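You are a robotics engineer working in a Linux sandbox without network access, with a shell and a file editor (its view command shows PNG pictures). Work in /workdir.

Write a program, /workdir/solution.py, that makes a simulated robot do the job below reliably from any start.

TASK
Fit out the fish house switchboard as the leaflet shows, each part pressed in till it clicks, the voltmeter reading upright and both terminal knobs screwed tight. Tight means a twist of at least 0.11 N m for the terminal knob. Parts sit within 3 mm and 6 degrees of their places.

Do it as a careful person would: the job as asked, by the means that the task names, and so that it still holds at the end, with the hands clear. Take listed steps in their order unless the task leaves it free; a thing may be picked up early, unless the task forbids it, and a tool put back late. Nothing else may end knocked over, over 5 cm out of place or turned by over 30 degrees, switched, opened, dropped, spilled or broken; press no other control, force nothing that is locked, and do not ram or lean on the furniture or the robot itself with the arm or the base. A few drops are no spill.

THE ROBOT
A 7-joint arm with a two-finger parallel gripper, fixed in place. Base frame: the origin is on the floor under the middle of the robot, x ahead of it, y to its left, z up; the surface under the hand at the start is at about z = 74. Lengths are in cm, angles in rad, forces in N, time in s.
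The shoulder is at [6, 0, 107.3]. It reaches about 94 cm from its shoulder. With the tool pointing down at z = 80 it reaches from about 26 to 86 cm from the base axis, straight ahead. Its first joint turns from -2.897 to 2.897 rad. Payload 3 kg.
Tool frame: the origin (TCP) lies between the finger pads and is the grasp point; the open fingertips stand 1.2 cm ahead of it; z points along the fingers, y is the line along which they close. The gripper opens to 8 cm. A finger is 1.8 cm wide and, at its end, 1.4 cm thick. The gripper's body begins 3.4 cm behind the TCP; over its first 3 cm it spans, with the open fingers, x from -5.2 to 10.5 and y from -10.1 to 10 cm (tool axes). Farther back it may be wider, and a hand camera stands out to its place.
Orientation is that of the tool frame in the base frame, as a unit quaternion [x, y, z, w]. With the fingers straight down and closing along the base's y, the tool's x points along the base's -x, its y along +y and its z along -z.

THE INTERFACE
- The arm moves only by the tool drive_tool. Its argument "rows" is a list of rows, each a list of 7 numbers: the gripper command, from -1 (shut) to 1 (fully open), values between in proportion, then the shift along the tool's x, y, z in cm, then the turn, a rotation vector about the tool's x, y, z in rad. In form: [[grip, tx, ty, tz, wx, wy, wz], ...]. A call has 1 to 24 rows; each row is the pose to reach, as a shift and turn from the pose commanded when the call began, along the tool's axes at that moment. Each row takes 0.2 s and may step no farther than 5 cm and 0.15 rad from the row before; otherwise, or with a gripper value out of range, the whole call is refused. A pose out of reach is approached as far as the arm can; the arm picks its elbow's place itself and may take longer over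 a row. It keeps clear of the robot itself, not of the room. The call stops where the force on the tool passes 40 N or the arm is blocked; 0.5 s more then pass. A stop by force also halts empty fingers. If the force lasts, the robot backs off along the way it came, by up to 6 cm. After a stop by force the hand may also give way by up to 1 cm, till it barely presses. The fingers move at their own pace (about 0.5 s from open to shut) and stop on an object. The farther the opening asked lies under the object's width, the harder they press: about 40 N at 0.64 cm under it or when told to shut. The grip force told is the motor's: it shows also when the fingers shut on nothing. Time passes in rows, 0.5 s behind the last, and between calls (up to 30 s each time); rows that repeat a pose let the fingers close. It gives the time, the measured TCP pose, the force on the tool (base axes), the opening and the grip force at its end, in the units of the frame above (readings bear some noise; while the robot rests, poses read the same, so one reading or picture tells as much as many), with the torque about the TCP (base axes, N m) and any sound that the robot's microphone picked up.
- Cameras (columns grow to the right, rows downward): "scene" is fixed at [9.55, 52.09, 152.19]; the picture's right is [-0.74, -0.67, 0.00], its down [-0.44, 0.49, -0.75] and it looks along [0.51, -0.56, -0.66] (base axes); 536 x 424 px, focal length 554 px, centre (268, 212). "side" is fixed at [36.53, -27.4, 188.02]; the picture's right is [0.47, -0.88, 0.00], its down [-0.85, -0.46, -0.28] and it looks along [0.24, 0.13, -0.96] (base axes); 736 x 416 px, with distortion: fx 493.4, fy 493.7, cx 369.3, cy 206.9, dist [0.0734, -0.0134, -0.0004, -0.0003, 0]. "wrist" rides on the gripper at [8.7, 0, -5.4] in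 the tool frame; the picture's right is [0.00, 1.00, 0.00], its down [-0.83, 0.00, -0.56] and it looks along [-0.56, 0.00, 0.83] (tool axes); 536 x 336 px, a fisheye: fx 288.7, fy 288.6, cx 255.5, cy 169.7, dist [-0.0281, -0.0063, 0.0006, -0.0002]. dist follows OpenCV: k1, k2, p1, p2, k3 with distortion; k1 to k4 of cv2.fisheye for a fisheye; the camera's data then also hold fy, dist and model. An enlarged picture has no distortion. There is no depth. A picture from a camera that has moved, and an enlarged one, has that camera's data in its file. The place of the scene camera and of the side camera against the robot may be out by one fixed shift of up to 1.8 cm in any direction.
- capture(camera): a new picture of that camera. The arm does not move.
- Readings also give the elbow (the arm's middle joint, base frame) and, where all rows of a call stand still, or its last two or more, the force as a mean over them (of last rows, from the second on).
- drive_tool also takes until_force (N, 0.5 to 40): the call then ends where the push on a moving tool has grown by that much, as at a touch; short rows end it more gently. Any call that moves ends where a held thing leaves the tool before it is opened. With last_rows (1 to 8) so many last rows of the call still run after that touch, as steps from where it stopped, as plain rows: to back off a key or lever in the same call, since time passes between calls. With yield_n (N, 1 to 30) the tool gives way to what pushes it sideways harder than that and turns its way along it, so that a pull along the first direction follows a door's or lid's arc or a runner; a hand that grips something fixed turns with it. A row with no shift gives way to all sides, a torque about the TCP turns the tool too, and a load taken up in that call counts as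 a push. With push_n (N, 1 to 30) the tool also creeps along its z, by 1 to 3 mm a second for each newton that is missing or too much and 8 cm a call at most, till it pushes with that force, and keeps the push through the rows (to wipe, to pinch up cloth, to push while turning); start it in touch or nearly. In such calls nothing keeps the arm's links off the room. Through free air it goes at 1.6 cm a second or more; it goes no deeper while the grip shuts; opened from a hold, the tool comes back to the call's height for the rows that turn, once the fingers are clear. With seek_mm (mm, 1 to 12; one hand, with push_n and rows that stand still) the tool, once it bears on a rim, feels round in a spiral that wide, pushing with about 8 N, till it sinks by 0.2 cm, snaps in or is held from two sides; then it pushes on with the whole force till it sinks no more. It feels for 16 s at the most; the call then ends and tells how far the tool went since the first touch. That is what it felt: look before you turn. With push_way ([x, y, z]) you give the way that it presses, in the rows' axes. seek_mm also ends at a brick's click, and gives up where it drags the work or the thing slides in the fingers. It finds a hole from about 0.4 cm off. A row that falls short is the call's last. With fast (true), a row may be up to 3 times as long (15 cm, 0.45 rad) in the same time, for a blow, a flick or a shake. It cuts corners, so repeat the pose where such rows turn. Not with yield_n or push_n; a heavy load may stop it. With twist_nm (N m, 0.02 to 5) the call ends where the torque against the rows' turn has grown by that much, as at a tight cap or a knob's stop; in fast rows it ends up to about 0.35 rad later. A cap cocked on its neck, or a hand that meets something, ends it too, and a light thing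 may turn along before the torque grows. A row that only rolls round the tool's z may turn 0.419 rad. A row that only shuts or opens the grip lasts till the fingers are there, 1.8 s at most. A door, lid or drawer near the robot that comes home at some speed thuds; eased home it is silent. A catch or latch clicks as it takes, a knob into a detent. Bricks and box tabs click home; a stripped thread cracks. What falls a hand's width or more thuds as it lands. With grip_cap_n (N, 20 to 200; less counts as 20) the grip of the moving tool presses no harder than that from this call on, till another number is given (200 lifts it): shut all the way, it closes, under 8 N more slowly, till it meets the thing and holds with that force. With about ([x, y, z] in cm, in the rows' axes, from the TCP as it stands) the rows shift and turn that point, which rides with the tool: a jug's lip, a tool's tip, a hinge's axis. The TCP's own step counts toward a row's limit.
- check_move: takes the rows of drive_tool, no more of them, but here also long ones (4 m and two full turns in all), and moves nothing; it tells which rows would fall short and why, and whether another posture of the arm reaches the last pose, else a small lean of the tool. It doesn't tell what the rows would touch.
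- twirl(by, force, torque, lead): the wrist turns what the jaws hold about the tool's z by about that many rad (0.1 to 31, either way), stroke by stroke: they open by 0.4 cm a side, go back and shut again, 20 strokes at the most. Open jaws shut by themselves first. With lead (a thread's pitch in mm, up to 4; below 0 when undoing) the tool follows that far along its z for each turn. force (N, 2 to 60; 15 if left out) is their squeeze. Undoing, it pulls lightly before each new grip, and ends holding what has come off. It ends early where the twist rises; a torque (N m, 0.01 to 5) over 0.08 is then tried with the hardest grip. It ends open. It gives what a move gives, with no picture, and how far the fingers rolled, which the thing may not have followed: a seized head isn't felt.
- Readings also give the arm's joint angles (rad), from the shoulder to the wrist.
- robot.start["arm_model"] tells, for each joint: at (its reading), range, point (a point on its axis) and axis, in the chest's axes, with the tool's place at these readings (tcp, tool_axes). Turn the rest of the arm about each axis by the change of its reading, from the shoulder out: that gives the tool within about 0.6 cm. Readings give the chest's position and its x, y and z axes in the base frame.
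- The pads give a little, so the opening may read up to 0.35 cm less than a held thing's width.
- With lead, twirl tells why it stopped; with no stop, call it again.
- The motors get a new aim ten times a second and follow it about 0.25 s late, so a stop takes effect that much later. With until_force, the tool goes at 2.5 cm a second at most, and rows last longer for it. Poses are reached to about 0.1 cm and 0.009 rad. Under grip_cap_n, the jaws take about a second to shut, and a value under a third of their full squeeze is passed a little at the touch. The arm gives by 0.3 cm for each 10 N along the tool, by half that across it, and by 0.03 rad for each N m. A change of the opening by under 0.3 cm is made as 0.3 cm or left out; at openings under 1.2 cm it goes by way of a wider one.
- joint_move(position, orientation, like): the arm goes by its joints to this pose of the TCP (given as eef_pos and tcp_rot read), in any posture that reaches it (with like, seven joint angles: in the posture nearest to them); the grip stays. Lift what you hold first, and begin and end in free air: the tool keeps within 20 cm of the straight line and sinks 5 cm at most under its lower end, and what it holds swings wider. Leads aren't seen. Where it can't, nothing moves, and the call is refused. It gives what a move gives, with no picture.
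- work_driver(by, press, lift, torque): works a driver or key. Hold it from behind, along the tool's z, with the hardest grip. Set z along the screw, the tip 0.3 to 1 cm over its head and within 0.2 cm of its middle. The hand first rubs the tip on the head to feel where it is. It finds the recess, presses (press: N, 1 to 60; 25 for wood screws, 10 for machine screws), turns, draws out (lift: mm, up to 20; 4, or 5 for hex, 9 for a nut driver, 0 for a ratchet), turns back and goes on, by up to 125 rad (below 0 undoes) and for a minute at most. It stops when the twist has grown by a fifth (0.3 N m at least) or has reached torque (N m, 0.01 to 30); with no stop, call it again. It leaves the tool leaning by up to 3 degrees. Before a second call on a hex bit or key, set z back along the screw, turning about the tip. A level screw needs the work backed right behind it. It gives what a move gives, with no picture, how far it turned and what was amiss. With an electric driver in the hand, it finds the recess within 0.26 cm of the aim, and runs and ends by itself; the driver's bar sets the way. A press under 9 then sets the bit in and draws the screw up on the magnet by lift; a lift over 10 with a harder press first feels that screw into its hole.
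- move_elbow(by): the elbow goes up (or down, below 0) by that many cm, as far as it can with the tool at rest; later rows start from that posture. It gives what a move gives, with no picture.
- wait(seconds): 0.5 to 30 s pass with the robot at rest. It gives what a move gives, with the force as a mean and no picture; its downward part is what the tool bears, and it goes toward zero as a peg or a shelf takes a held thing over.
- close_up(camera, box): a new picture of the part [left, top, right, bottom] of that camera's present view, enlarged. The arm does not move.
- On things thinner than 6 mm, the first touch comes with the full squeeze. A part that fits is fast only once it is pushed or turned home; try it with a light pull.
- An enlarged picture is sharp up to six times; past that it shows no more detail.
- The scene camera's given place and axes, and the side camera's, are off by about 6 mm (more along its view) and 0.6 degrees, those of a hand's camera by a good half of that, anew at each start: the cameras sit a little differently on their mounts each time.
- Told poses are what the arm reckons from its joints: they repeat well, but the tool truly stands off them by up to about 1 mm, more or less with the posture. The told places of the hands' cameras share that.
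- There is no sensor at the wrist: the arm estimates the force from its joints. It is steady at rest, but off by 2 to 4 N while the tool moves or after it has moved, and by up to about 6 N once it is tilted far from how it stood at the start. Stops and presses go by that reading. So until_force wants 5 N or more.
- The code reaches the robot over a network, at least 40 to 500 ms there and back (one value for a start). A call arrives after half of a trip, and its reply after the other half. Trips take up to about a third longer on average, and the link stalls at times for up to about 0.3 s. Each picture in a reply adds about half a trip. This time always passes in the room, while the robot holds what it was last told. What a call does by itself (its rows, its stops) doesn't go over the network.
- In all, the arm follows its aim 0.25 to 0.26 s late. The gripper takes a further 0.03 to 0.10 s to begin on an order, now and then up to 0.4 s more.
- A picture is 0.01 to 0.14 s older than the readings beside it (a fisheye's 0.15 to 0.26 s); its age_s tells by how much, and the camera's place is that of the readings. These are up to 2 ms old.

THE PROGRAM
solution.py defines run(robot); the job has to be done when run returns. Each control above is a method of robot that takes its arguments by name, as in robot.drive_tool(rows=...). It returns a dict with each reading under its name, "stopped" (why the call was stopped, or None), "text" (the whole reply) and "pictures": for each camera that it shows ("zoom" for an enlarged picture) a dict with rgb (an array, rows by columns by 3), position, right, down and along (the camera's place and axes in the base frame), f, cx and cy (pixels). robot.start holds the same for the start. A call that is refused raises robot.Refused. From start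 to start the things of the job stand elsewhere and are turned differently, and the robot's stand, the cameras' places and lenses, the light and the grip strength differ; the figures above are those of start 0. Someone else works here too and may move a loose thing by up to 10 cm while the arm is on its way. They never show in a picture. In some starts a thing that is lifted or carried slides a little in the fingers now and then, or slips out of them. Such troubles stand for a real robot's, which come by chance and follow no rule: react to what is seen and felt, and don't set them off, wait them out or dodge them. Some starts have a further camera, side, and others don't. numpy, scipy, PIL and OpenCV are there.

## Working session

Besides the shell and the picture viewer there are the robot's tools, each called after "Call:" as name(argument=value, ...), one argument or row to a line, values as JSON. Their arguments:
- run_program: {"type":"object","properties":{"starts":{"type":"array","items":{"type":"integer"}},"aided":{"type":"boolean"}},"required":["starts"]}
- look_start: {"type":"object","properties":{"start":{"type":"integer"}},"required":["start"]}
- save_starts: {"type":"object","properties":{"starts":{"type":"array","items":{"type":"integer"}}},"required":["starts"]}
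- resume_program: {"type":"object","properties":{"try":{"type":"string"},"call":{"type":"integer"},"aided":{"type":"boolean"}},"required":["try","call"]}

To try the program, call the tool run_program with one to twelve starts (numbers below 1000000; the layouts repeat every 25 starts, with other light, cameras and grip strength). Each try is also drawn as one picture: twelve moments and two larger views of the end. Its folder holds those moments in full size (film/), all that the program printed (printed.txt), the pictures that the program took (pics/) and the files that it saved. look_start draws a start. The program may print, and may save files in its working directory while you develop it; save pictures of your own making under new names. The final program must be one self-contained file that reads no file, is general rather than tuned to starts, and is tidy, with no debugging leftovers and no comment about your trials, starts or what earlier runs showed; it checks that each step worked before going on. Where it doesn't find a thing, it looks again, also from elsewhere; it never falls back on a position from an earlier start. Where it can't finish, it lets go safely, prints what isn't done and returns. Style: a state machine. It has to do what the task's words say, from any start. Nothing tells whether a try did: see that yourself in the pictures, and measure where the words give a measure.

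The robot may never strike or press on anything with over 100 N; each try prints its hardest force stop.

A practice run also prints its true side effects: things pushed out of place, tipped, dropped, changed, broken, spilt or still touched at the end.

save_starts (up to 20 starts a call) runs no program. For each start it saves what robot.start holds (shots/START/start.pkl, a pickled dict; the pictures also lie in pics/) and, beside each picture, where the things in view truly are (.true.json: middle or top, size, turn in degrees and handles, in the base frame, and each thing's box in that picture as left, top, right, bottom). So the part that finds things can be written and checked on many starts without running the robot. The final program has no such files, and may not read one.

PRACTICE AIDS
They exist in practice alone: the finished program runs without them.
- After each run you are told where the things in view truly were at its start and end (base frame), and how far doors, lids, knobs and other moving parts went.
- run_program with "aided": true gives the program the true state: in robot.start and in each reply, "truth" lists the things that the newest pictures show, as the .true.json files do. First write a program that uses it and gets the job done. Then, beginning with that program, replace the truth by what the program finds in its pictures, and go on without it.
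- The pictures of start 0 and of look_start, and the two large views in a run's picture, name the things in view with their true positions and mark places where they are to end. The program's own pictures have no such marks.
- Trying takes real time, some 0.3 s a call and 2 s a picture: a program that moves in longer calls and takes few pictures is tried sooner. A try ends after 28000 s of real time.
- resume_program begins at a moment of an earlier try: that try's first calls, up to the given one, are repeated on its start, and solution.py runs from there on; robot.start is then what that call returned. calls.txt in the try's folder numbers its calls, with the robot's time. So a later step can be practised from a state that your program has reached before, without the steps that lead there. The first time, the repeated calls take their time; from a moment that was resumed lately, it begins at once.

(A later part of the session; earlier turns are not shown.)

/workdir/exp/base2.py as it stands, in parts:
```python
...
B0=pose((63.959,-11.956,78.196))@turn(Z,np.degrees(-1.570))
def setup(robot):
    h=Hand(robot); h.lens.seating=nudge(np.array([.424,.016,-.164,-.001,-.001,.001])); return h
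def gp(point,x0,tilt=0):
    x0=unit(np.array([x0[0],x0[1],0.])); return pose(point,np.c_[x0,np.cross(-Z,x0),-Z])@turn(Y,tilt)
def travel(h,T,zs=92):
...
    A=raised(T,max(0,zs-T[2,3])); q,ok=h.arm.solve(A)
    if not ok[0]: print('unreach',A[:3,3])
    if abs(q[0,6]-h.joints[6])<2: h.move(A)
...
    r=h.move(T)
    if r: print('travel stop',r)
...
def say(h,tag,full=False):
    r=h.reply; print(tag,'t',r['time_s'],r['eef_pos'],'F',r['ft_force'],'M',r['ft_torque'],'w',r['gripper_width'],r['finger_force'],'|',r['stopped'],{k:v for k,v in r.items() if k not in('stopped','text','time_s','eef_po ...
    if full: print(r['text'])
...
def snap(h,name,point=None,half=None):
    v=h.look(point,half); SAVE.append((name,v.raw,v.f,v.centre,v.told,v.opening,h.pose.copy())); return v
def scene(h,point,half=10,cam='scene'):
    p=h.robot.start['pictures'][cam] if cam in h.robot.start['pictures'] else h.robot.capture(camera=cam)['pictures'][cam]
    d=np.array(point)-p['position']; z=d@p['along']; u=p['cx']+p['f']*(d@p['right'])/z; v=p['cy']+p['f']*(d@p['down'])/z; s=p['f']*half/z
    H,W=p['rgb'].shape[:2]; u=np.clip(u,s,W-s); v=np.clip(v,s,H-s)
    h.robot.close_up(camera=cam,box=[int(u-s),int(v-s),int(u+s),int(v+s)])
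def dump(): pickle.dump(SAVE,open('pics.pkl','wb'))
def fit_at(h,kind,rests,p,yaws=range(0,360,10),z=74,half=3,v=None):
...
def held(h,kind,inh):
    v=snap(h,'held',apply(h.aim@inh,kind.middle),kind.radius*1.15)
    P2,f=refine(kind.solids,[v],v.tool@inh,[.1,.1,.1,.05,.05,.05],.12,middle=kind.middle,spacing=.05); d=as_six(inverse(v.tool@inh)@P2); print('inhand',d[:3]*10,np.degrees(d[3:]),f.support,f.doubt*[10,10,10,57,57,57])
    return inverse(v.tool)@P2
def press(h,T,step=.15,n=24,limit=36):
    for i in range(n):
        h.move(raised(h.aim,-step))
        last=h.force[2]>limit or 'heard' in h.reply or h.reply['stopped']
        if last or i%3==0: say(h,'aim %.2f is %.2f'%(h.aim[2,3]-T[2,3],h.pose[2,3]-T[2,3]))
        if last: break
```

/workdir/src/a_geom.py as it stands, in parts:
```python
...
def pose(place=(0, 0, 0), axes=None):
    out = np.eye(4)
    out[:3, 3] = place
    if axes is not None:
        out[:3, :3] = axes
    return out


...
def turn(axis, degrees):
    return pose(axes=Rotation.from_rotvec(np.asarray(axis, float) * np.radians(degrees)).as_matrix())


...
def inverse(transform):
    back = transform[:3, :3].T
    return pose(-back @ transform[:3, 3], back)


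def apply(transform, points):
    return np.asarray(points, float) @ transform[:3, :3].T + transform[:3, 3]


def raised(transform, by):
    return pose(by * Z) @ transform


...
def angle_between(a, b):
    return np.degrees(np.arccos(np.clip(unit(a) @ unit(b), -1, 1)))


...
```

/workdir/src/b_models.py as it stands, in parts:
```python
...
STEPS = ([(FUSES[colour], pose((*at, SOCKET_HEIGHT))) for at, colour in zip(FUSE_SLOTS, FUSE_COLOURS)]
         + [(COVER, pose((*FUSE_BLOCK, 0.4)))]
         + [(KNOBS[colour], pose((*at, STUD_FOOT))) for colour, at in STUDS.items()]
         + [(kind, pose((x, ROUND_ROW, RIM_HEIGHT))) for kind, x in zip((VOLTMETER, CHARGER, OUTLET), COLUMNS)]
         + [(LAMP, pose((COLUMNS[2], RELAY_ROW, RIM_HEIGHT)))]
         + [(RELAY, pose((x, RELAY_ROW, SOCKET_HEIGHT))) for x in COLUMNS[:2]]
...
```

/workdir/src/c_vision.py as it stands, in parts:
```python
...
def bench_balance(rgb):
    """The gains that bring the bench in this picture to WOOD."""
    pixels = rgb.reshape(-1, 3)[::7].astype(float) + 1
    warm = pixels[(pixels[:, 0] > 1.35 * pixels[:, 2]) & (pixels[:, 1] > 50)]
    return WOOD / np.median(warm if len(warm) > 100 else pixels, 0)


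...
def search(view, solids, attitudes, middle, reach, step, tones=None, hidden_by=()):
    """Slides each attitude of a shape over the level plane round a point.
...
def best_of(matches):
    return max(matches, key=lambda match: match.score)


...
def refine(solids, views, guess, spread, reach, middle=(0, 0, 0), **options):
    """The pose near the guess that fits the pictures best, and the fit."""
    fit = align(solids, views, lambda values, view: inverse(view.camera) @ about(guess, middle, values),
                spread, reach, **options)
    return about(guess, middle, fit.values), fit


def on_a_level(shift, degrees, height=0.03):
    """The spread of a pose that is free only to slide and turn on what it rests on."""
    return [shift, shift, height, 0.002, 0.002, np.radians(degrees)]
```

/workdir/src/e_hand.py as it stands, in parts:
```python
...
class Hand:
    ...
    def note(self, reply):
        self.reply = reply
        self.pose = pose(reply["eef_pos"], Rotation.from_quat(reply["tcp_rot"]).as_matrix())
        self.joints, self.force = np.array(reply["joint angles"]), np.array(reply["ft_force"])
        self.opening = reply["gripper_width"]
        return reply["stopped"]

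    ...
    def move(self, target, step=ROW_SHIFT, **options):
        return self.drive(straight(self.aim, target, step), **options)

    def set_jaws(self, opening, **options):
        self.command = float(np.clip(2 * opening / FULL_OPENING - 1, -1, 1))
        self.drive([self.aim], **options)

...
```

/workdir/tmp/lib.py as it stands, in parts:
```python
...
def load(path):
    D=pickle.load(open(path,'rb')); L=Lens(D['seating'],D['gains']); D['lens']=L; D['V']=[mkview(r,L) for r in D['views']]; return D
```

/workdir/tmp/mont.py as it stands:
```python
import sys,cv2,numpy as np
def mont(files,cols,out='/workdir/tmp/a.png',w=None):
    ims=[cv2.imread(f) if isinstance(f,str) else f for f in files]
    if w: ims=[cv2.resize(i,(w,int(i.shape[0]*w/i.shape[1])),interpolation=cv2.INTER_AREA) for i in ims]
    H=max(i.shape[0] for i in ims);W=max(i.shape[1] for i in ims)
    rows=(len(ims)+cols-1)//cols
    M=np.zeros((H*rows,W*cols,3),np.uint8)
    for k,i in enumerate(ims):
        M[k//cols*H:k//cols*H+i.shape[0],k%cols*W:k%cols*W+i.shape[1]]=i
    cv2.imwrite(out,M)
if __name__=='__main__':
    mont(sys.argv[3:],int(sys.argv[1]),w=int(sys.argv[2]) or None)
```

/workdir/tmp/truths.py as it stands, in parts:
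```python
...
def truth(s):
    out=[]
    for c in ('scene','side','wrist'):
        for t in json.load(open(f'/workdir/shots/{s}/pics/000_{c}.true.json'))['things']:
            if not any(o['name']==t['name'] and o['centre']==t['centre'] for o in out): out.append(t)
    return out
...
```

```bash
cd /workdir && cat exp/base2.py exp/e8.py exp/e9.py tmp/lib.py tmp/mk.sh tmp/truths.py; ls runs | tail -8; cat shots/0/*/*.true.json 2>/dev/null | head -c 1500; ls shots/0 shots/0/pics
```

```text
import pickle
np.set_printoptions(precision=2,suppress=True,linewidth=200)
B0=pose((63.959,-11.956,78.196))@turn(Z,np.degrees(-1.570))
def setup(robot):
    h=Hand(robot); h.lens.seating=nudge(np.array([.424,.016,-.164,-.001,-.001,.001])); return h
def gp(point,x0,tilt=0):
    x0=unit(np.array([x0[0],x0[1],0.])); return pose(point,np.c_[x0,np.cross(-Z,x0),-Z])@turn(Y,tilt)
def travel(h,T,zs=92):
    if h.pose[2,3]<zs: h.move(raised(h.aim,zs-h.pose[2,3]))
    A=raised(T,max(0,zs-T[2,3])); q,ok=h.arm.solve(A)
    if not ok[0]: print('unreach',A[:3,3])
    if abs(q[0,6]-h.joints[6])<2: h.move(A)
    else: h.note(h.robot.joint_move(position=A[:3,3].tolist(),orientation=Rotation.from_matrix(A[:3,:3]).as_quat().tolist(),like=q[0].tolist())); h.aim=A
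    r=h.move(T)
    if r: print('travel stop',r)
def exact(h,T,n=3):
    for i in range(n):
        e=as_six(inverse(h.pose)@T); print('   err',(e[:3]*10).round(2),np.degrees(e[3:]).round(2))
        if np.abs(e[:3]).max()<0.02 and np.abs(e[3:]).max()<0.003: break
        h.drive([T,T])
def say(h,tag,full=False):
    r=h.reply; print(tag,'t',r['time_s'],r['eef_pos'],'F',r['ft_force'],'M',r['ft_torque'],'w',r['gripper_width'],r['finger_force'],'|',r['stopped'],{k:v for k,v in r.items() if k not in('stopped','text','time_s','eef_pos','tcp_rot','ft_force','ft_torque','gripper_width','finger_force','joint angles','elbow','chest position','chest axes','pictures','truth','stops so far',"joints allow a turn about the tool's z of")})
    if full: print(r['text'])
SAVE=[]
def snap(h,name,point=None,half=None):
    v=h.look(point,half); SAVE.append((name,v.raw,v.f,v.centre,v.told,v.opening,h.pose.copy())); return v
def scene(h,point,half=10,cam='scene'):
    p=h.robot.start['pictures'][cam] if cam in h.robot.start['pictures'] else h.robot.capture(camera=cam)['pictures'][cam]
    d=np.array(point)-p['position']; z=d@p['along']; u=p['cx']+p['f']*(d@p['right'])/z; v=p['cy']+p['f']*(d@p['down'])/z; s=p['f']*half/z
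    H,W=p['rgb'].shape[:2]; u=np.clip(u,s,W-s); v=np.clip(v,s,H-s)
    h.robot.close_up(camera=cam,box=[int(u-s),int(v-s),int(u+s),int(v+s)])
def dump(): pickle.dump(SAVE,open('pics.pkl','wb'))
def fit_at(h,kind,rests,p,yaws=range(0,360,10),z=74,half=3,v=None):
    v=v or snap(h,'pre',(*p,z+kind.rests[rests[0]][2,3]*0+1),half); out=[]
    for rest in rests:
        ms=search(v,kind.solids,[pose((0,0,z))@turn(Z,a)@kind.rests[rest] for a in yaws],np.array([*p,z+0.6*apply(kind.rests[rest],kind.points)[:,2].max()]),1,0.05)
        sc=np.array([m.score for m in ms]); pk=[i for i in np.argsort(-sc) if sc[i]>=sc[i-1] and sc[i]>=sc[(i+1)%len(sc)]][:4]
        for i in pk:
            P,f=refine(kind.solids,[v],ms[i].pose,on_a_level(.3,10),.15,middle=kind.middle); out.append((f.support,rest,ms[i].share,P))
    out.sort(key=lambda o:-o[0]); print(kind.name,[(round(float(o[0]),2),o[1],round(float(o[2]),2)) for o in out],apply(out[0][3],kind.middle))
    return out[0][3]
def held(h,kind,inh):
    v=snap(h,'held',apply(h.aim@inh,kind.middle),kind.radius*1.15)
    P2,f=refine(kind.solids,[v],v.tool@inh,[.1,.1,.1,.05,.05,.05],.12,middle=kind.middle,spacing=.05); d=as_six(inverse(v.tool@inh)@P2); print('inhand',d[:3]*10,np.degrees(d[3:]),f.support,f.doubt*[10,10,10,57,57,57])
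    return inverse(v.tool)@P2
def press(h,T,step=.15,n=24,limit=36):
    for i in range(n):
        h.move(raised(h.aim,-step))
        last=h.force[2]>limit or 'heard' in h.reply or h.reply['stopped']
        if last or i%3==0: say(h,'aim %.2f is %.2f'%(h.aim[2,3]-T[2,3],h.pose[2,3]-T[2,3]))
        if last: break
def run(robot):
    h=setup(robot)
    G=gp((49.2,-38.5,89.6),-X,34); travel(h,G)
    v=snap(h,'rack',(54,-38.5,75.8),9); h.lens.gains=bench_balance(v.raw)
    R,f=refine(RACK,[v],B0@pose((27,-9,-2.4)),on_a_level(.3,3),.3); print('rack',(inverse(B0)@R)[:3,3],heading(R[:3,0]),f.support,f.doubt)
    for kind,p,k in ((FUSES['yellow'],(36.9,-34.1),1),(FUSES['blue'],(43.3,-31.7),2)):
        h.set_jaws(3.2); travel(h,gp((*p,80),-X,10))
        P=fit_at(h,kind,[1],p)
        def grasp(P):
            A=apply(P,(0,0,0.85)); A[2]=74.0
            return A,gp(A,-P[:3,2],50)@pose((0.9,0,-1.2))
        A,G=grasp(P)
        travel(h,raised(G,3)); v=snap(h,'over',A,2)
        P,f=refine(kind.solids,[v],P,on_a_level(.3,10),.15,middle=kind.middle);print(apply(P,kind.middle),heading(P[:3,0]),f.support,f.doubt)
        A,G=grasp(P)
        h.move(raised(G,0.05),step=.7); say(h,'G'); v=snap(h,'at',A,1.6)
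        h.set_jaws(0); say(h,'shut'); inh=inverse(v.tool)@P
        h.move(raised(h.aim,5)); say(h,'up'); inh2=held(h,kind,inh)
        S=R@pose((*RACK_SLOTS[1],0))
        opts=[S@turn(Z,a)@inverse(inh) for a in (0,180)]
        T=min(opts,key=lambda t:angle_between(t[:3,0]*[1,1,0],-X))
        travel(h,raised(T,2)); say(h,'over'); v=snap(h,'slot',apply(h.aim@inh,(0,0,0)),2); print('tool err',as_six(inverse(h.aim)@v.tool)*10)
        if k==2:
            h.move(raised(T,0.8)@pose((0,0,0))); h.move(pose((.15,0,0))@h.aim)
            way=(inverse(h.aim)[:3,:3]@-Z).tolist()
            h.drive([h.aim]*4,push_n=8,seek_mm=4,push_way=way); say(h,'seek %.2f'%(h.pose[2,3]-T[2,3]),True); h.aim=h.pose
        else:
            h.move(raised(T,0.8)); press(h,T,.1,9,4)
        snap(h,'in',S[:3,3],2)
        h.move(raised(h.pose,0.03)); h.set_jaws(3.2); snap(h,'rel',S[:3,3],2); h.move(h.aim@pose((0,0,-4)))
        G=gp(apply(S,(0,0,1.4)),R[:3,0]*np.sign(-R[1,0])); h.set_jaws(1.8); travel(h,raised(G,3)); v=snap(h,'stand',S[:3,3],2)
        P,f=refine(kind.solids,[v],S,[.1,.1,.1,.1,.03,.05],.15);d=as_six(inverse(S)@P);print(d[:3]*10,np.degrees(d[3:]),f.support,f.doubt)
        h.move(G); h.set_jaws(0); say(h,'shut'); inh=inverse(G)@S; h.move(raised(G,4)); inh2=held(h,kind,inh)
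        S=B0@STEPS[k][1]
        T=min([S@turn(Z,a)@inverse(inh2) for a in (0,180)],key=lambda t:angle_between(t[:3,0],G[:3,0]))
        travel(h,raised(T,1.2)); snap(h,'overslot',S[:3,3],2); h.move(raised(T,.7)); press(h,T)
        h.move(T); h.set_jaws(1.5); h.move(raised(T,4)); snap(h,'after',S[:3,3],3)
    dump()
import time
def find_board(view,bench=74):
    middle=view.on_level(view.centre-(0,0.1*view.f),bench+BOARD_HEIGHT)[0]
    solids=[s for s in BOARD if s.radius>1]
    m=best_of(search(view,solids,[pose((0,0,middle[2]))@turn(Z,a) for a in range(0,360,6)],middle,36,0.6))
    T,f=refine(BOARD,[view],m.pose,on_a_level(1,5,.5),1.0,spacing=0.3); return T,f,m
def run(robot):
    h=Hand(robot); D={'views':[]}
    def keep(name,v): D['views'].append((name,v.raw,v.f,v.centre,v.told,v.opening)); return v
    for az in (0,-45,45):
        T=pose((6,0,0))@turn(Z,az)@leaning((37,0,106),180,10)
        h.swing_to(T,h.arm.solve(T)[0][0])
        v=keep('first',h.look()); h.lens.gains=bench_balance(v.raw)
        t=time.process_time(); B,f,m=find_board(v); print('board',B[:3,3],round(heading(B[:3,0]),1),round(m.share,2),round(f.support,2),round(f.length),'%.1fs'%(time.process_time()-t))
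        if f.support>.55: break
    room=Room(B); P=Pilot(h,room)
    def go(tools):
        for T in tools[:4]:
            path=P.route(T,room.obstacles())
            if path is not None:
                r=h.drive(path+[T])
                if r: print('STOP',r)
                return
        print('no route',len(tools))
    views=[]
    for facing in (180,90,0):
        go(P.viewpoints(B[:3,3],27,facing)); views.append(keep('cal',h.look(B[:3,3],19)))
    def calibrate(reach,height):
        seating=h.lens.seating; board=room.board
        f=align(BOARD,views,lambda x,v:inverse(v.told@seating@nudge(x[:6]))@about(board,(0,0,0),x[6:]),[.6]*3+[.012]*3+on_a_level(1,3,height),reach,spacing=.25)
        h.lens.seating=seating@nudge(f.values[:6]); room.board=about(board,(0,0,0),f.values[6:])
        print('cal',as_six(h.lens.seating)*[1,1,1,57,57,57],room.board[:3,3],round(heading(room.board[:3,0]),2),round(f.support,2))
    calibrate(1.2,.5)
    h.lens.gains=np.median([bench_balance(v.raw) for v in views],0)
    spot=apply(room.board,(4,-7,0)); h.set_jaws(0)
    T=min([leaning(spot+(TIP+2.5)*Z,a,0) for a in range(0,360,90)],key=lambda t:P.efforts(t[None])[0]+9*(not P.arm_fits(t[None],room.obstacles())[0]))
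    go([T]); h.move(raised(T,-1.9)); ok=h.feel_down(spot[2]+TIP-1,.3); z=h.pose[2,3]-TIP; print('touch',ok,round(z,3),h.force)
    h.move(T); h.set_jaws(8)
    room.board=raised(room.board,z-room.board[2,3]); calibrate(.4,.003)
    for x,y in ((0,-20),(-33,-20),(-33,10),(0,8),(33,10),(33,-20)):
        go(P.viewpoints(room.on_bench(x,y),36)); v=keep('survey',h.look())
        for t in TRUTH(robot,room,x,y): keep('part',h.look(t,4.5))
    D['board']=room.board; D['seating']=h.lens.seating; D['gains']=h.lens.gains
    pickle.dump(D,open('survey.pkl','wb'))
def TRUTH(robot,room,x,y): return []
import pickle,sys,glob,time,json
sys.path.insert(0,'/workdir/tmp')
from mont import mont
from truths import truth
for f in sorted(glob.glob('/workdir/src/*.py')): exec(compile(open(f).read(),f,'exec'))
np.set_printoptions(precision=2,suppress=True,linewidth=200)
PAL={'wood':(90,130,170),'red':(0,0,255),'orange':(0,128,255),'yellow':(0,255,255),'green':(0,200,0),'blue':(255,0,0),'dark':(0,0,0),'pale':(255,255,255)}
def toneimg(t): return (t@np.array([PAL[k] for k in TONES])).astype(np.uint8)
def draw(view,solids,T,im=None,col=(0,255,0),sp=0.1):
    im=view.raw[:,:,::-1].copy() if im is None else im
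    P,_,_=outline(solids,apply(inverse(T),view.eye),sp)
    for q in view.project(apply(T,P)):
        if np.abs(q).max()<2000: cv2.circle(im,tuple((q*16).astype(int)),8,col,-1,cv2.LINE_AA,4)
    return im
def mkview(rec,lens):
    name,raw,f,centre,told,opening=rec[:6]
    v=View(dict(rgb=raw,f=f,cx=centre[0]+.5,cy=centre[1]+.5,right=told[:3,0],down=told[:3,1],along=told[:3,2],position=told[:3,3]),lens,opening); v.name=name; return v
def load(path):
    D=pickle.load(open(path,'rb')); L=Lens(D['seating'],D['gains']); D['lens']=L; D['V']=[mkview(r,L) for r in D['views']]; return D
cat src/*.py exp/base2.py exp/$1.py > solution.py
import json,numpy as np
def truth(s):
    out=[]
    for c in ('scene','side','wrist'):
        for t in json.load(open(f'/workdir/shots/{s}/pics/000_{c}.true.json'))['things']:
            if not any(o['name']==t['name'] and o['centre']==t['centre'] for o in out): out.append(t)
    return out
if __name__=='__main__':
    import collections
    by=collections.defaultdict(list)
    for s in range(25):
        T=truth(s)
        print(s,len(T),sorted(set(t['foot_top_z'][0] for t in T if t['name']=='flat fuse')))
        for t in T: by[t['name']].append(t)
    for n,l in by.items():
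        c=np.array([t['centre'] for t in l])
        print(n,len(l),c.min(0),c.max(0),'r',np.hypot(c[:,0],c[:,1]).min().round(),np.hypot(c[:,0],c[:,1]).max().round(),collections.Counter(t['tilt'] for t in l),collections.Counter(tuple(t['size']) for t in l))
009_start2
010_start0
011_start0
012_start0
013_start0
014_start21
014_start23
014_start4
{"time_s": 0.0, "things": [{"name": "flat fuse", "centre": [78.1, -4.2, 74.2], "size": [1.9, 0.5, 1.9], "yaw": -166.0, "tilt": 89, "foot_top_z": [74.0, 74.5], "box": [202, 221, 213, 229]}, {"name": "flat fuse", "centre": [48.3, -33.3, 74.2], "size": [1.9, 0.5, 1.9], "yaw": 114.0, "tilt": 89, "foot_top_z": [74.0, 74.5], "box": [402, 216, 412, 224]}, {"name": "flat fuse", "centre": [45.8, -25.9, 74.2], "size": [1.9, 0.5, 1.9], "yaw": 135.0, "tilt": 89, "foot_top_z": [74.0, 74.5], "box": [392, 240, 403, 249]}, {"name": "flat fuse", "centre": [60.9, -29.1, 74.2], "size": [1.9, 0.5, 1.9], "yaw": -113.0, "tilt": 89, "foot_top_z": [74.0, 74.5]}, {"name": "flat fuse", "centre": [36.9, -34.1, 74.2], "size": [1.9, 0.5, 1.9], "yaw": 130.0, "tilt": 89, "foot_top_z": [74.0, 74.5], "box": [452, 240, 463, 248]}, {"name": "flat fuse", "centre": [43.3, -31.7, 74.2], "size": [1.9, 0.5, 1.9], "yaw": 55.0, "tilt": 89, "foot_top_z": [74.0, 74.5], "box": [418, 231, 429, 239]}, {"name": "fuse cover", "centre": [75.9, -32.7, 75.2], "size": [5.7, 8.5, 2.4], "yaw": -67.0, "tilt": 0, "foot_top_z": [74.0, 76.4], "box": [283, 153, 325, 180]}, {"name": "cube relay", "centre": [46.9, 8.7, 75.4], "size": [2.8, 2.8, 3.6], "yaw": -149.0, "tilt": 90, "foot_top_z": [74.0, 76.8], "box": [268, 330, 292, 355]}, {"name": "cube relay", "centre": [78.0, 18.3, 75.4], "size": [2.8, 2.8, 3.6], "yaw": 0.0, "tilt": 90, "foot_top_z": [74.0, 76.8], "box": [108, 269, 132, 294]},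 {"name": "rocker switch", "centre": [46.2, -0.shots/0:
pics
start.pkl

shots/0/pics:
000_scene.json
000_scene.png
000_scene.true.json
000_side.json
000_side.png
000_side.true.json
000_wrist.json
000_wrist.png
000_wrist.true.json
```

View /workdir/start0/pics/000_scene.png

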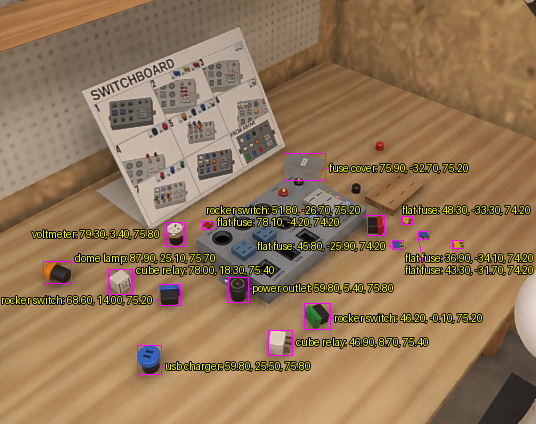

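```bash
cd /workdir && cat > tmp/t.py <<'E'
from lib import *
j=json.load(open('/workdir/shots/0/pics/000_scene.json')); print(j)
for px in ((380,146),(356,188)):
    d=np.array(j['along'])+np.array(j['right'])*(px[0]-j['cx'])/j['f']+np.array(j['down'])*(px[1]-j['cy'])/j['f']
    print(np.array(j['position'])+d*(75-j['position'][2])/d[2])
for t in truth(0): print(t['name'],t['centre'],t['yaw'],t['tilt'])
E
cd tmp && python t.py
```

```text
{'position': [9.55, 52.09, 152.19], 'right': [-0.7417, -0.6707, 0.0], 'down': [-0.441, 0.4877, -0.7534], 'along': [0.5053, -0.5588, -0.6575], 'f': 554.5, 'cx': 268.0, 'cy': 212.0, 'age_s': 0.04}
[ 65.01 -50.18  75.  ]
[ 59.79 -32.69  75.  ]
flat fuse [78.1, -4.2, 74.2] -166.0 89
flat fuse [48.3, -33.3, 74.2] 114.0 89
flat fuse [45.8, -25.9, 74.2] 135.0 89
flat fuse [60.9, -29.1, 74.2] -113.0 89
flat fuse [36.9, -34.1, 74.2] 130.0 89
flat fuse [43.3, -31.7, 74.2] 55.0 89
fuse cover [75.9, -32.7, 75.2] -67.0 0
cube relay [46.9, 8.7, 75.4] -149.0 90
cube relay [78.0, 18.3, 75.4] 0.0 90
rocker switch [46.2, -0.1, 75.2] -107.0 83
rocker switch [68.6, 14.0, 75.2] 137.0 83
rocker switch [51.8, -26.7, 75.2] 37.0 83
voltmeter [79.3, 3.4, 75.8] 41.0 0
usb charger [59.8, 25.5, 75.8] -153.0 0
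power outlet [59.8, 5.4, 75.8] -8.0 0
dome lamp [87.9, 25.1, 75.7] -157.0 81
```

```bash
cd /workdir && cat > exp/e10.py <<'E'
def run(robot):
    h=setup(robot)
    G=gp((49.2,-38.5,89.6),-X,34); travel(h,G)
    v=snap(h,'rack',(54,-38.5,75.8),9); h.lens.gains=bench_balance(v.raw)
    for k,p in ((7,(65.0,-50.2)),(8,(59.8,-32.7))):
        kind,seat=STEPS[k]; S=B0@seat
        h.set_jaws(4); travel(h,gp((*p,82),-X,0))
        v=snap(h,'pre',(*p,75),3.5)
        m=best_of(search(v,kind.solids,[pose((0,0,74))@kind.rests[0]],np.array([*p,75.]),2.5,0.05))
        P,f=refine(kind.solids,[v],m.pose,on_a_level(.3,.1),.2,middle=kind.middle); print(kind.name,P[:3,3],m.share,f.support)
        G=gp(apply(P,(0,0,1.7)),-X); h.move(raised(G,3)); h.move(G); h.set_jaws(0); say(h,'shut'); inh=inverse(G)@P
        h.move(raised(G,5)); inh2=held(h,kind,inh)
        T=gp(apply(S,(0,0,1.7)),-X); travel(h,raised(T,2.0)); snap(h,'over',S[:3,3],3); scene(h,S[:3,3],5)
        for i in range(16):
            h.move(raised(h.aim,-.12)); say(h,'aim %.2f is %.2f'%(h.aim[2,3]-T[2,3],h.pose[2,3]-T[2,3]))
            if h.force[2]>7: break
        snap(h,'on',S[:3,3],3)
        for i in range(4):
            h.note(robot.twirl(by=25,force=15,torque=0.16,lead=1.0)); h.aim=h.pose; say(h,'twirl is %.2f'%(h.pose[2,3]-T[2,3]),True)
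            snap(h,'tw',S[:3,3],3)
            if h.reply['stopped']: break
        h.set_jaws(4); h.move(raised(h.aim,5)); snap(h,'after',S[:3,3],4)
    kind,seat=STEPS[6]; S=B0@seat; p=(75.9,-32.7)
    h.set_jaws(8); travel(h,gp((p[0]-2,p[1],86),-X,10))
    P=fit_at(h,kind,[0],p,range(0,180,6),half=6.5)
    G=min([gp(apply(P,(0,0,2.2)),s*P[:3,1]) for s in (1,-1)],key=lambda t:angle_between(t[:3,0],-X))
    travel(h,raised(G,4)); h.move(G); snap(h,'at',P[:3,3],6); h.set_jaws(0); say(h,'shut'); inh=inverse(G)@P
    h.move(raised(G,5)); inh2=held(h,kind,inh)
    T=min([S@turn(Z,a)@inverse(inh) for a in (0,180)],key=lambda t:angle_between(t[:3,0],G[:3,0]))
    travel(h,raised(T,2.0)); snap(h,'over',S[:3,3],6); h.move(raised(T,1.2)); press(h,T,.15,24)
    snap(h,'in',S[:3,3],6); h.move(T); h.set_jaws(7); h.move(raised(T,6)); snap(h,'after',S[:3,3],7); scene(h,S[:3,3],10)
    dump()
E
sh tmp/mk.sh e10
```

```text
(no output)
```

Call:
run_program(
  starts=[0],
)

```text
start 0: the program ran to its end; ended at 250 s after 114 calls; force stops 0; side effects: none; picture: runs/015_start0/film.png
truly, at the start (base frame, cm): flat fuse middle [78.1, -4.2, 74.2], turned -166.0 degrees; flat fuse middle [48.3, -33.3, 74.2], turned 114.0 degrees; flat fuse middle [45.8, -25.9, 74.2], turned 135.0 degrees; flat fuse middle [60.9, -29.1, 74.2], turned -113.0 degrees; flat fuse middle [36.9, -34.1, 74.2], turned 130.0 degrees; flat fuse middle [43.3, -31.7, 74.2], turned 55.0 degrees; fuse cover middle [75.9, -32.7, 75.2], turned -67.0 degrees; cube relay middle [46.9, 8.7, 75.4], turned -149.0 degrees; cube relay middle [78.0, 18.3, 75.4], turned 0.0 degrees; rocker switch middle [46.2, -0.1, 75.2], turned -107.0 degrees; rocker switch middle [68.6, 14.0, 75.2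], turned 137.0 degrees; rocker switch middle [51.8, -26.7, 75.2], turned 37.0 degrees; voltmeter middle [79.3, 3.4, 75.8], turned 41.0 degrees; usb charger middle [59.8, 25.5, 75.8], turned -153.0 degrees; power outlet middle [59.8, 5.4, 75.8], turned -8.0 degrees; dome lamp middle [87.9, 25.1, 75.7], turned -157.0 degrees
truly, at the end (base frame, cm): flat fuse middle [78.1, -4.2, 74.2], turned -166.0 degrees; flat fuse middle [48.3, -33.3, 74.2], turned 114.0 degrees; flat fuse middle [45.8, -25.9, 74.2], turned 135.0 degrees; flat fuse middle [60.9, -29.1, 74.2], turned -113.0 degrees; flat fuse middle [36.9, -34.1, 74.2], turned 130.0 degrees; flat fuse middle [43.3, -31.7, 74.2], turned 55.0 degrees; fuse cover middle [61.0, -21.3, 80.0], turned -90.0 degrees; cube relay middle [46.9, 8.7, 75.4], turned -149.0 degrees; cube relay middle [78.0, 18.3, 75.4], turned 0.0 degrees; rocker switch middle [46.2, -0.1, 75.2], turned -107.0 degrees; rocker switch middle [68.6, 14.0, 75.2], turned 137.0 degrees; rocker switch middle [51.8, -26.7, 75.2], turned 37.0 degrees; voltmeter middle [79.3, 3.4, 75.8], turned 41.0 degrees; usb charger middle [59.8, 25.5, 75.8], turned -153.0 degrees; power outlet middle [59.8, 5.4, 75.8], turned -8.0 degrees; dome lamp middle [87.9, 25.1, 75.7], turned -157.0 degrees
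.29, 1.04]
ft_torque: [-0.1, -0.04, 0.0]
gripper_width: 3.09
finger_force: 0.0
joint angles: [0.002, 0.817, -0.415, 1.625, 0.442, 0.798, 1.84]
elbow: [34.19, -3.3, 123.38]
chest position: [0.0, 0.0, 107.29]
chest axes: [[1.0, 0.0, 0.0], [0.0, 1.0, 0.0], [0.0, 0.0, 1.0]]
fingers rolled: 18.151
strokes: 7
twirl is 0.04 t 193.6 [70.19, -23.76, 80.74] F [1.4, 0.6, -0.6] M [-0.02, 0.09, -0.13] w 3.09 0.1 | None {'mean force': [1.4, 0.55, -0.61], 'fingers rolled': 18.85, 'strokes': 7}
time_s: 193.6
eef_pos: [70.19, -23.76, 80.74]
tcp_rot: [0.942, 0.336, 0.006, 0.001]
ft_force: [1.4, 0.6, -0.6]
mean force: [1.4, 0.55, -0.61]
ft_torque: [-0.02, 0.09, -0.13]
gripper_width: 3.09
finger_force: 0.1
joint angles: [0.038, 0.829, -0.457, 1.635, 0.487, 0.782, 1.819]
elbow: [34.41, -2.51, 123.18]
chest position: [0.0, 0.0, 107.29]
chest axes: [[1.0, 0.0, 0.0], [0.0, 1.0, 0.0], [0.0, 0.0, 1.0]]
fingers rolled: 18.85
strokes: 7
twirl is 0.04 t 213.8 [70.18, -23.75, 80.74] F [1.5, -0.1, -0.2] M [-0.03, 0.18, -0.1] w 3.09 0.1 | the twist at the wrist rose to the torque asked for {'mean force': [1.55, -0.12, -0.15], 'fingers rolled': 0.384, 'strokes': 2}
time_s: 213.8
eef_pos: [70.18, -23.75, 80.74]
tcp_rot: [-0.095, 0.995, 0.003, 0.007]
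ft_force: [1.5, -0.1, -0.2]
mean force: [1.55, -0.12, -0.15]
ft_torque: [-0.03, 0.18, -0.1]
gripper_width: 3.09
finger_force: 0.1
joint angles: [-0.386, 0.759, 0.033, 1.655, -0.017, 0.719, -0.539]
elbow: [31.8, -10.2, 124.51]
chest position: [0.0, 0.0, 107.29]
chest axes: [[1.0, 0.0, 0.0], [0.0, 1.0, 0.0], [0.0, 0.0, 1.0]]
fingers rolled: 0.384
strokes: 2
stopped: the twist at the wrist rose to the torque asked for
fuse cover [(0.78, 0, 0.87)] [ 75.82 -32.62  75.2 ]
shut t 228.7 [75.88, -32.75, 76.56] F [2.3, -1.4, 8.3] M [0.63, 0.6, -0.06] w 5.61 40.0 | None {'mean force': [3.02, -2.53, 6.72]}
inhand [-0.36  0.33  0.21] [-0.14  0.34 -0.09] 0.3017157 [0.22 0.18 0.22 0.86 0.47 0.34]
aim 1.05 is 1.03 t 236.7 [61.01, -21.28, 81.83] F [0.5, -0.4, 0.7] M [0.24, 0.14, 0.09] w 5.61 40.8 | None {}
aim 0.60 is 0.69 t 239.4 [61.01, -21.28, 81.49] F [0.4, -0.5, 2.6] M [0.1, 0.14, -0.06] w 5.61 40.2 | None {}
aim 0.15 is 0.67 t 242.1 [61.02, -21.28, 81.47] F [-3.6, 0.7, 12.3] M [0.21, 0.16, -0.09] w 5.61 40.1 | None {}
aim -0.30 is 0.66 t 244.7 [61.02, -21.28, 81.46] F [-4.8, 0.6, 20.0] M [0.17, 0.22, -0.09] w 5.61 40.0 | None {}
aim -0.45 is 0.55 t 245.6 [60.96, -21.26, 81.35] F [-7.7, 2.0, 23.3] M [0.33, 0.18, -0.15] w 5.61 39.3 | None {'heard': 'snap'}
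```

```bash
cd /workdir && grep -E "^(red|black|shut|inhand|aim|twirl|fuse|stopped)" runs/015_start0/printed.txt | cut -c1-260; ls runs/015_start0/pics/*.png | wc -l; python tmp/mont.py 6 300 runs/015_start0/pics/*zoom*.png
```

```text
red knob [ 67.77 -52.22  74.  ] 0.8004852 0.9489796
shut t 11.9 [67.08, -51.79, 77.11] F [1.2, -0.3, -0.9] M [0.09, 0.07, -0.04] w 0.0 30.8 | None {'mean force': [1.18, -0.29, -0.92]}
inhand [0.01 0.   0.01] [ 0. -0. -0.] 0.011341995 [0.97 0.98 0.96 2.85 2.85 2.85]
aim 1.88 is 3.33 t 19.8 [69.6, -18.34, 84.03] F [1.1, 0.1, 0.7] M [0.06, 0.12, -0.01] w 0.0 31.3 | None {}
aim 1.76 is 3.23 t 20.7 [69.57, -18.34, 83.93] F [1.1, 0.0, 1.0] M [0.08, 0.09, 0.05] w 0.0 30.9 | None {}
aim 1.64 is 3.12 t 21.6 [69.55, -18.33, 83.82] F [1.0, 0.4, 1.0] M [0.01, 0.1, 0.01] w 0.0 30.6 | None {}
aim 1.52 is 3.00 t 22.4 [69.58, -18.33, 83.7] F [0.7, 0.2, 0.9] M [-0.02, -0.08, -0.01] w 0.0 30.6 | None {}
aim 1.40 is 2.79 t 23.3 [69.57, -18.32, 83.49] F [1.0, 0.1, 0.8] M [-0.04, -0.02, 0.07] w 0.0 31.3 | None {}
aim 1.28 is 2.70 t 24.2 [69.56, -18.33, 83.4] F [0.5, 0.1, 1.2] M [0.12, 0.03, 0.16] w 0.0 30.9 | None {}
aim 1.16 is 2.59 t 25.1 [69.59, -18.34, 83.29] F [0.7, 0.3, 0.8] M [0.12, 0.16, 0.08] w 0.0 31.0 | None {}
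aim 1.04 is 2.49 t 25.9 [69.57, -18.32, 83.19] F [0.4, 0.0, 0.9] M [0.06, -0.01, 0.04] w 0.0 30.8 | None {}
aim 0.92 is 2.37 t 26.8 [69.57, -18.32, 83.07] F [0.7, -0.3, 0.8] M [0.19, 0.05, -0.06] w 0.0 30.7 | None {}
aim 0.80 is 2.29 t 27.7 [69.59, -18.32, 82.99] F [0.5, -0.1, 0.6] M [0.15, -0.01, 0.16] w 0.0 30.9 | None {}
aim 0.68 is 2.05 t 28.6 [69.54, -18.33, 82.75] F [0.3, -0.4, 0.5] M [0.04, -0.03, 0.05] w 0.0 30.7 | None {}
aim 0.56 is 2.02 t 29.5 [69.54, -18.33, 82.72] F [0.3, -0.1, 0.0] M [0.05, -0.13, 0.01] w 0.0 31.0 | None {}
aim 0.44 is 1.88 t 30.4 [69.58, -18.33, 82.58] F [0.2, -0.2, 0.3] M [0.03, 0.04, 0.13] w 0.0 31.1 | None {}
aim 0.32 is 1.81 t 31.3 [69.56, -18.33, 82.51] F [0.4, -0.1, 0.6] M [0.09, 0.06, 0.09] w 0.0 31.5 | None {}
aim 0.20 is 1.65 t 32.1 [69.56, -18.32, 82.35] F [0.3, -0.2, 0.5] M [0.16, 0.11, -0.06] w 0.0 30.6 | None {}
aim 0.08 is 1.58 t 33.0 [69.58, -18.35, 82.28] F [0.4, 0.0, 0.7] M [0.18, 0.09, -0.06] w 0.0 30.8 | None {}
twirl is 1.59 t 35.5 [69.58, -18.35, 82.29] F [0.4, 0.1, 0.8] M [0.17, 0.09, -0.06] w 0.0 30.9 | the jaws are shut, and hold nothing {'mean force': [0.4, 0.02, 0.79], 'fingers rolled': 0.0, 'strokes': 0}
stopped: the jaws are shut, and hold nothing
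black knob [ 62.11 -34.37  74.  ] 0.22816455 0.877551
shut t 47.6 [62.01, -34.41, 75.68] F [1.2, 0.0, -0.5] M [0.09, 0.11, -0.08] w 1.87 39.7 | None {'mean force': [1.08, -0.01, -0.54]}
inhand [ 0.78 -0.06  0.64] [0.   0.09 0.01] 0.9113924 [0.66 0.36 0.44 2.73 2.57 2.82]
aim 1.88 is 1.85 t 54.2 [70.15, -23.72, 82.55] F [1.1, 0.0, 0.1] M [0.09, 0.09, 0.05] w 1.87 39.5 | None {}
aim 1.76 is 1.75 t 55.1 [70.13, -23.74, 82.45] F [1.1, -0.2, 0.2] M [0.02, -0.02, 0.14] w 1.87 39.8 | None {}
aim 1.64 is 1.63 t 56.0 [70.14, -23.76, 82.33] F [1.0, -0.1, 0.4] M [0.01, 0.1, 0.02] w 1.87 40.1 | None {}
aim 1.52 is 1.51 t 56.9 [70.12, -23.75, 82.21] F [1.1, -0.6, 0.3] M [0.22, 0.06, 0.08] w 1.87 40.2 | None {}
aim 1.40 is 1.40 t 57.8 [70.11, -23.74, 82.1] F [1.0, -0.4, 0.4] M [0.2, 0.08, 0.07] w 1.87 40.4 | None {}
aim 1.28 is 1.27 t 58.6 [70.16, -23.73, 81.97] F [0.7, -0.2, 0.3] M [0.12, 0.08, 0.05] w 1.87 39.8 | None {}
aim 1.16 is 1.13 t 59.5 [70.15, -23.76, 81.83] F [0.8, -0.1, 0.4] M [0.11, 0.19, 0.16] w 1.87 39.7 | None {}
aim 1.04 is 1.06 t 60.4 [70.14, -23.75, 81.76] F [0.8, 0.0, 0.6] M [0.08, 0.21, 0.08] w 1.87 40.3 | None {}
aim 0.92 is 0.92 t 61.3 [70.13, -23.74, 81.62] F [0.8, -0.1, 0.8] M [-0.01, 0.12, 0.04] w 1.87 40.1 | None {}
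aim 0.80 is 0.78 t 62.2 [70.17, -23.75, 81.48] F [0.8, 0.0, 0.7] M [0.04, 0.13, 0.04] w 1.87 39.8 | None {}
aim 0.68 is 0.66 t 63.0 [70.13, -23.75, 81.36] F [0.8, 0.2, 0.7] M [0.09, 0.08, -0.02] w 1.87 40.2 | None {}
aim 0.56 is 0.58 t 63.9 [70.11, -23.75, 81.28] F [-0.3, 0.0, 2.2] M [0.09, 0.16, 0.07] w 1.87 40.1 | None {}
aim 0.44 is 0.58 t 64.8 [70.11, -23.75, 81.28] F [-1.1, 0.7, 5.0] M [0.11, 0.18, 0.06] w 1.87 39.8 | None {}
aim 0.32 is 0.58 t 65.7 [70.11, -23.75, 81.28] F [-2.1, 0.9, 7.2] M [0.11, 0.14, 0.07] w 1.87 40.4 | None {}
twirl is 0.31 t 125.6 [70.22, -23.77, 81.01] F [0.1, 1.3, 1.0] M [-0.1, -0.04, 0.0] w 3.09 0.0 | None {'mean force': [0.08, 1.29, 1.04], 'fingers rolled': 18.151, 'strokes': 7}
twirl is 0.04 t 193.6 [70.19, -23.76, 80.74] F [1.4, 0.6, -0.6] M [-0.02, 0.09, -0.13] w 3.09 0.1 | None {'mean force': [1.4, 0.55, -0.61], 'fingers rolled': 18.85, 'strokes': 7}
twirl is 0.04 t 213.8 [70.18, -23.75, 80.74] F [1.5, -0.1, -0.2] M [-0.03, 0.18, -0.1] w 3.09 0.1 | the twist at the wrist rose to the torque asked for {'mean force': [1.55, -0.12, -0.15], 'fingers rolled': 0.384, 'strokes': 2}
stopped: the twist at the wrist rose to the torque asked for
fuse cover [(0.78, 0, 0.87)] [ 75.82 -32.62  75.2 ]
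shut t 228.7 [75.88, -32.75, 76.56] F [2.3, -1.4, 8.3] M [0.63, 0.6, -0.06] w 5.61 40.0 | None {'mean force': [3.02, -2.53, 6.72]}
inhand [-0.36  0.33  0.21] [-0.14  0.34 -0.09] 0.3017157 [0.22 0.18 0.22 0.86 0.47 0.34]
aim 1.05 is 1.03 t 236.7 [61.01, -21.28, 81.83] F [0.5, -0.4, 0.7] M [0.24, 0.14, 0.09] w 5.61 40.8 | None {}
aim 0.60 is 0.69 t 239.4 [61.01, -21.28, 81.49] F [0.4, -0.5, 2.6] M [0.1, 0.14, -0.06] w 5.61 40.2 | None {}
aim 0.15 is 0.67 t 242.1 [61.02, -21.28, 81.47] F [-3.6, 0.7, 12.3] M [0.21, 0.16, -0.09] w 5.61 40.1 | None {}
aim -0.30 is 0.66 t 244.7 [61.02, -21.28, 81.46] F [-4.8, 0.6, 20.0] M [0.17, 0.22, -0.09] w 5.61 40.0 | None {}
aim -0.45 is 0.55 t 245.6 [60.96, -21.26, 81.35] F [-7.7, 2.0, 23.3] M [0.33, 0.18, -0.15] w 5.61 39.3 | None {'heard': 'snap'}
27
```

View /workdir/tmp/a.png

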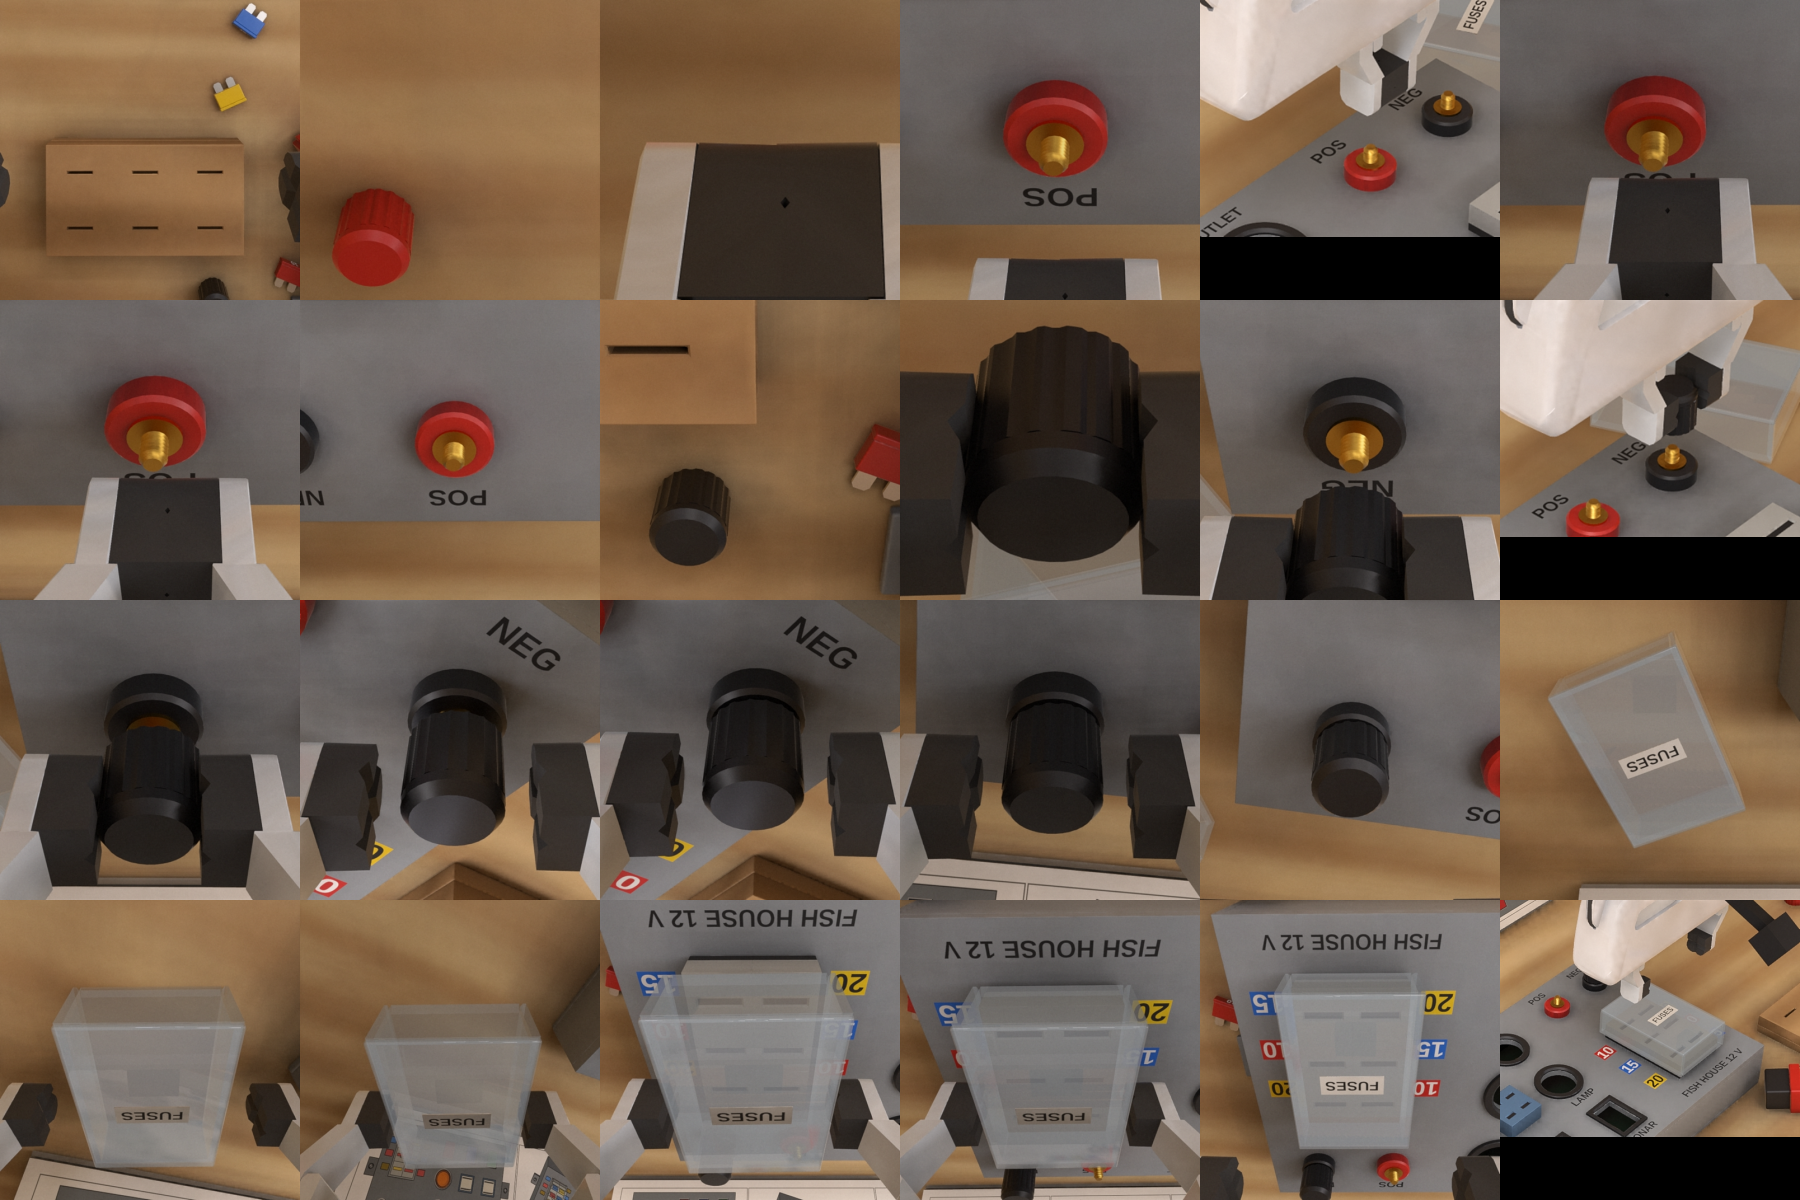

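```bash
cd /workdir
sed -i 's/(COVER, pose((\*FUSE_BLOCK, 0.4)))/(COVER, pose((*FUSE_BLOCK, 0.6)))/' src/b_models.py; grep -n "COVER, pose" src/b_models.py; sed -n 1,12p runs/015_start0/calls.txt; cat > tmp/t.py <<'E'
from lib import *
import matplotlib
E
cd tmp; python t.py; cat mont.py
```

```text
173:         + [(COVER, pose((*FUSE_BLOCK, 0.6)))]
1 2.1 s drive_tool
2 3.0 s drive_tool
3 3.2 s close_up
4 4.3 s drive_tool
5 5.2 s drive_tool
6 7.1 s drive_tool
7 8.4 s drive_tool
8 8.5 s close_up
9 9.9 s drive_tool
10 10.8 s drive_tool
11 11.9 s drive_tool
12 13.1 s drive_tool
import sys,cv2,numpy as np
def mont(files,cols,out='/workdir/tmp/a.png',w=None):
    ims=[cv2.imread(f) if isinstance(f,str) else f for f in files]
    if w: ims=[cv2.resize(i,(w,int(i.shape[0]*w/i.shape[1])),interpolation=cv2.INTER_AREA) for i in ims]
    H=max(i.shape[0] for i in ims);W=max(i.shape[1] for i in ims)
    rows=(len(ims)+cols-1)//cols
    M=np.zeros((H*rows,W*cols,3),np.uint8)
    for k,i in enumerate(ims):
        M[k//cols*H:k//cols*H+i.shape[0],k%cols*W:k%cols*W+i.shape[1]]=i
    cv2.imwrite(out,M)
if __name__=='__main__':
    mont(sys.argv[3:],int(sys.argv[1]),w=int(sys.argv[2]) or None)Traceback (most recent call last):
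  File "/workdir/tmp/t.py", line 2, in <module>
    import matplotlib
ModuleNotFoundError: No module named 'matplotlib'
```

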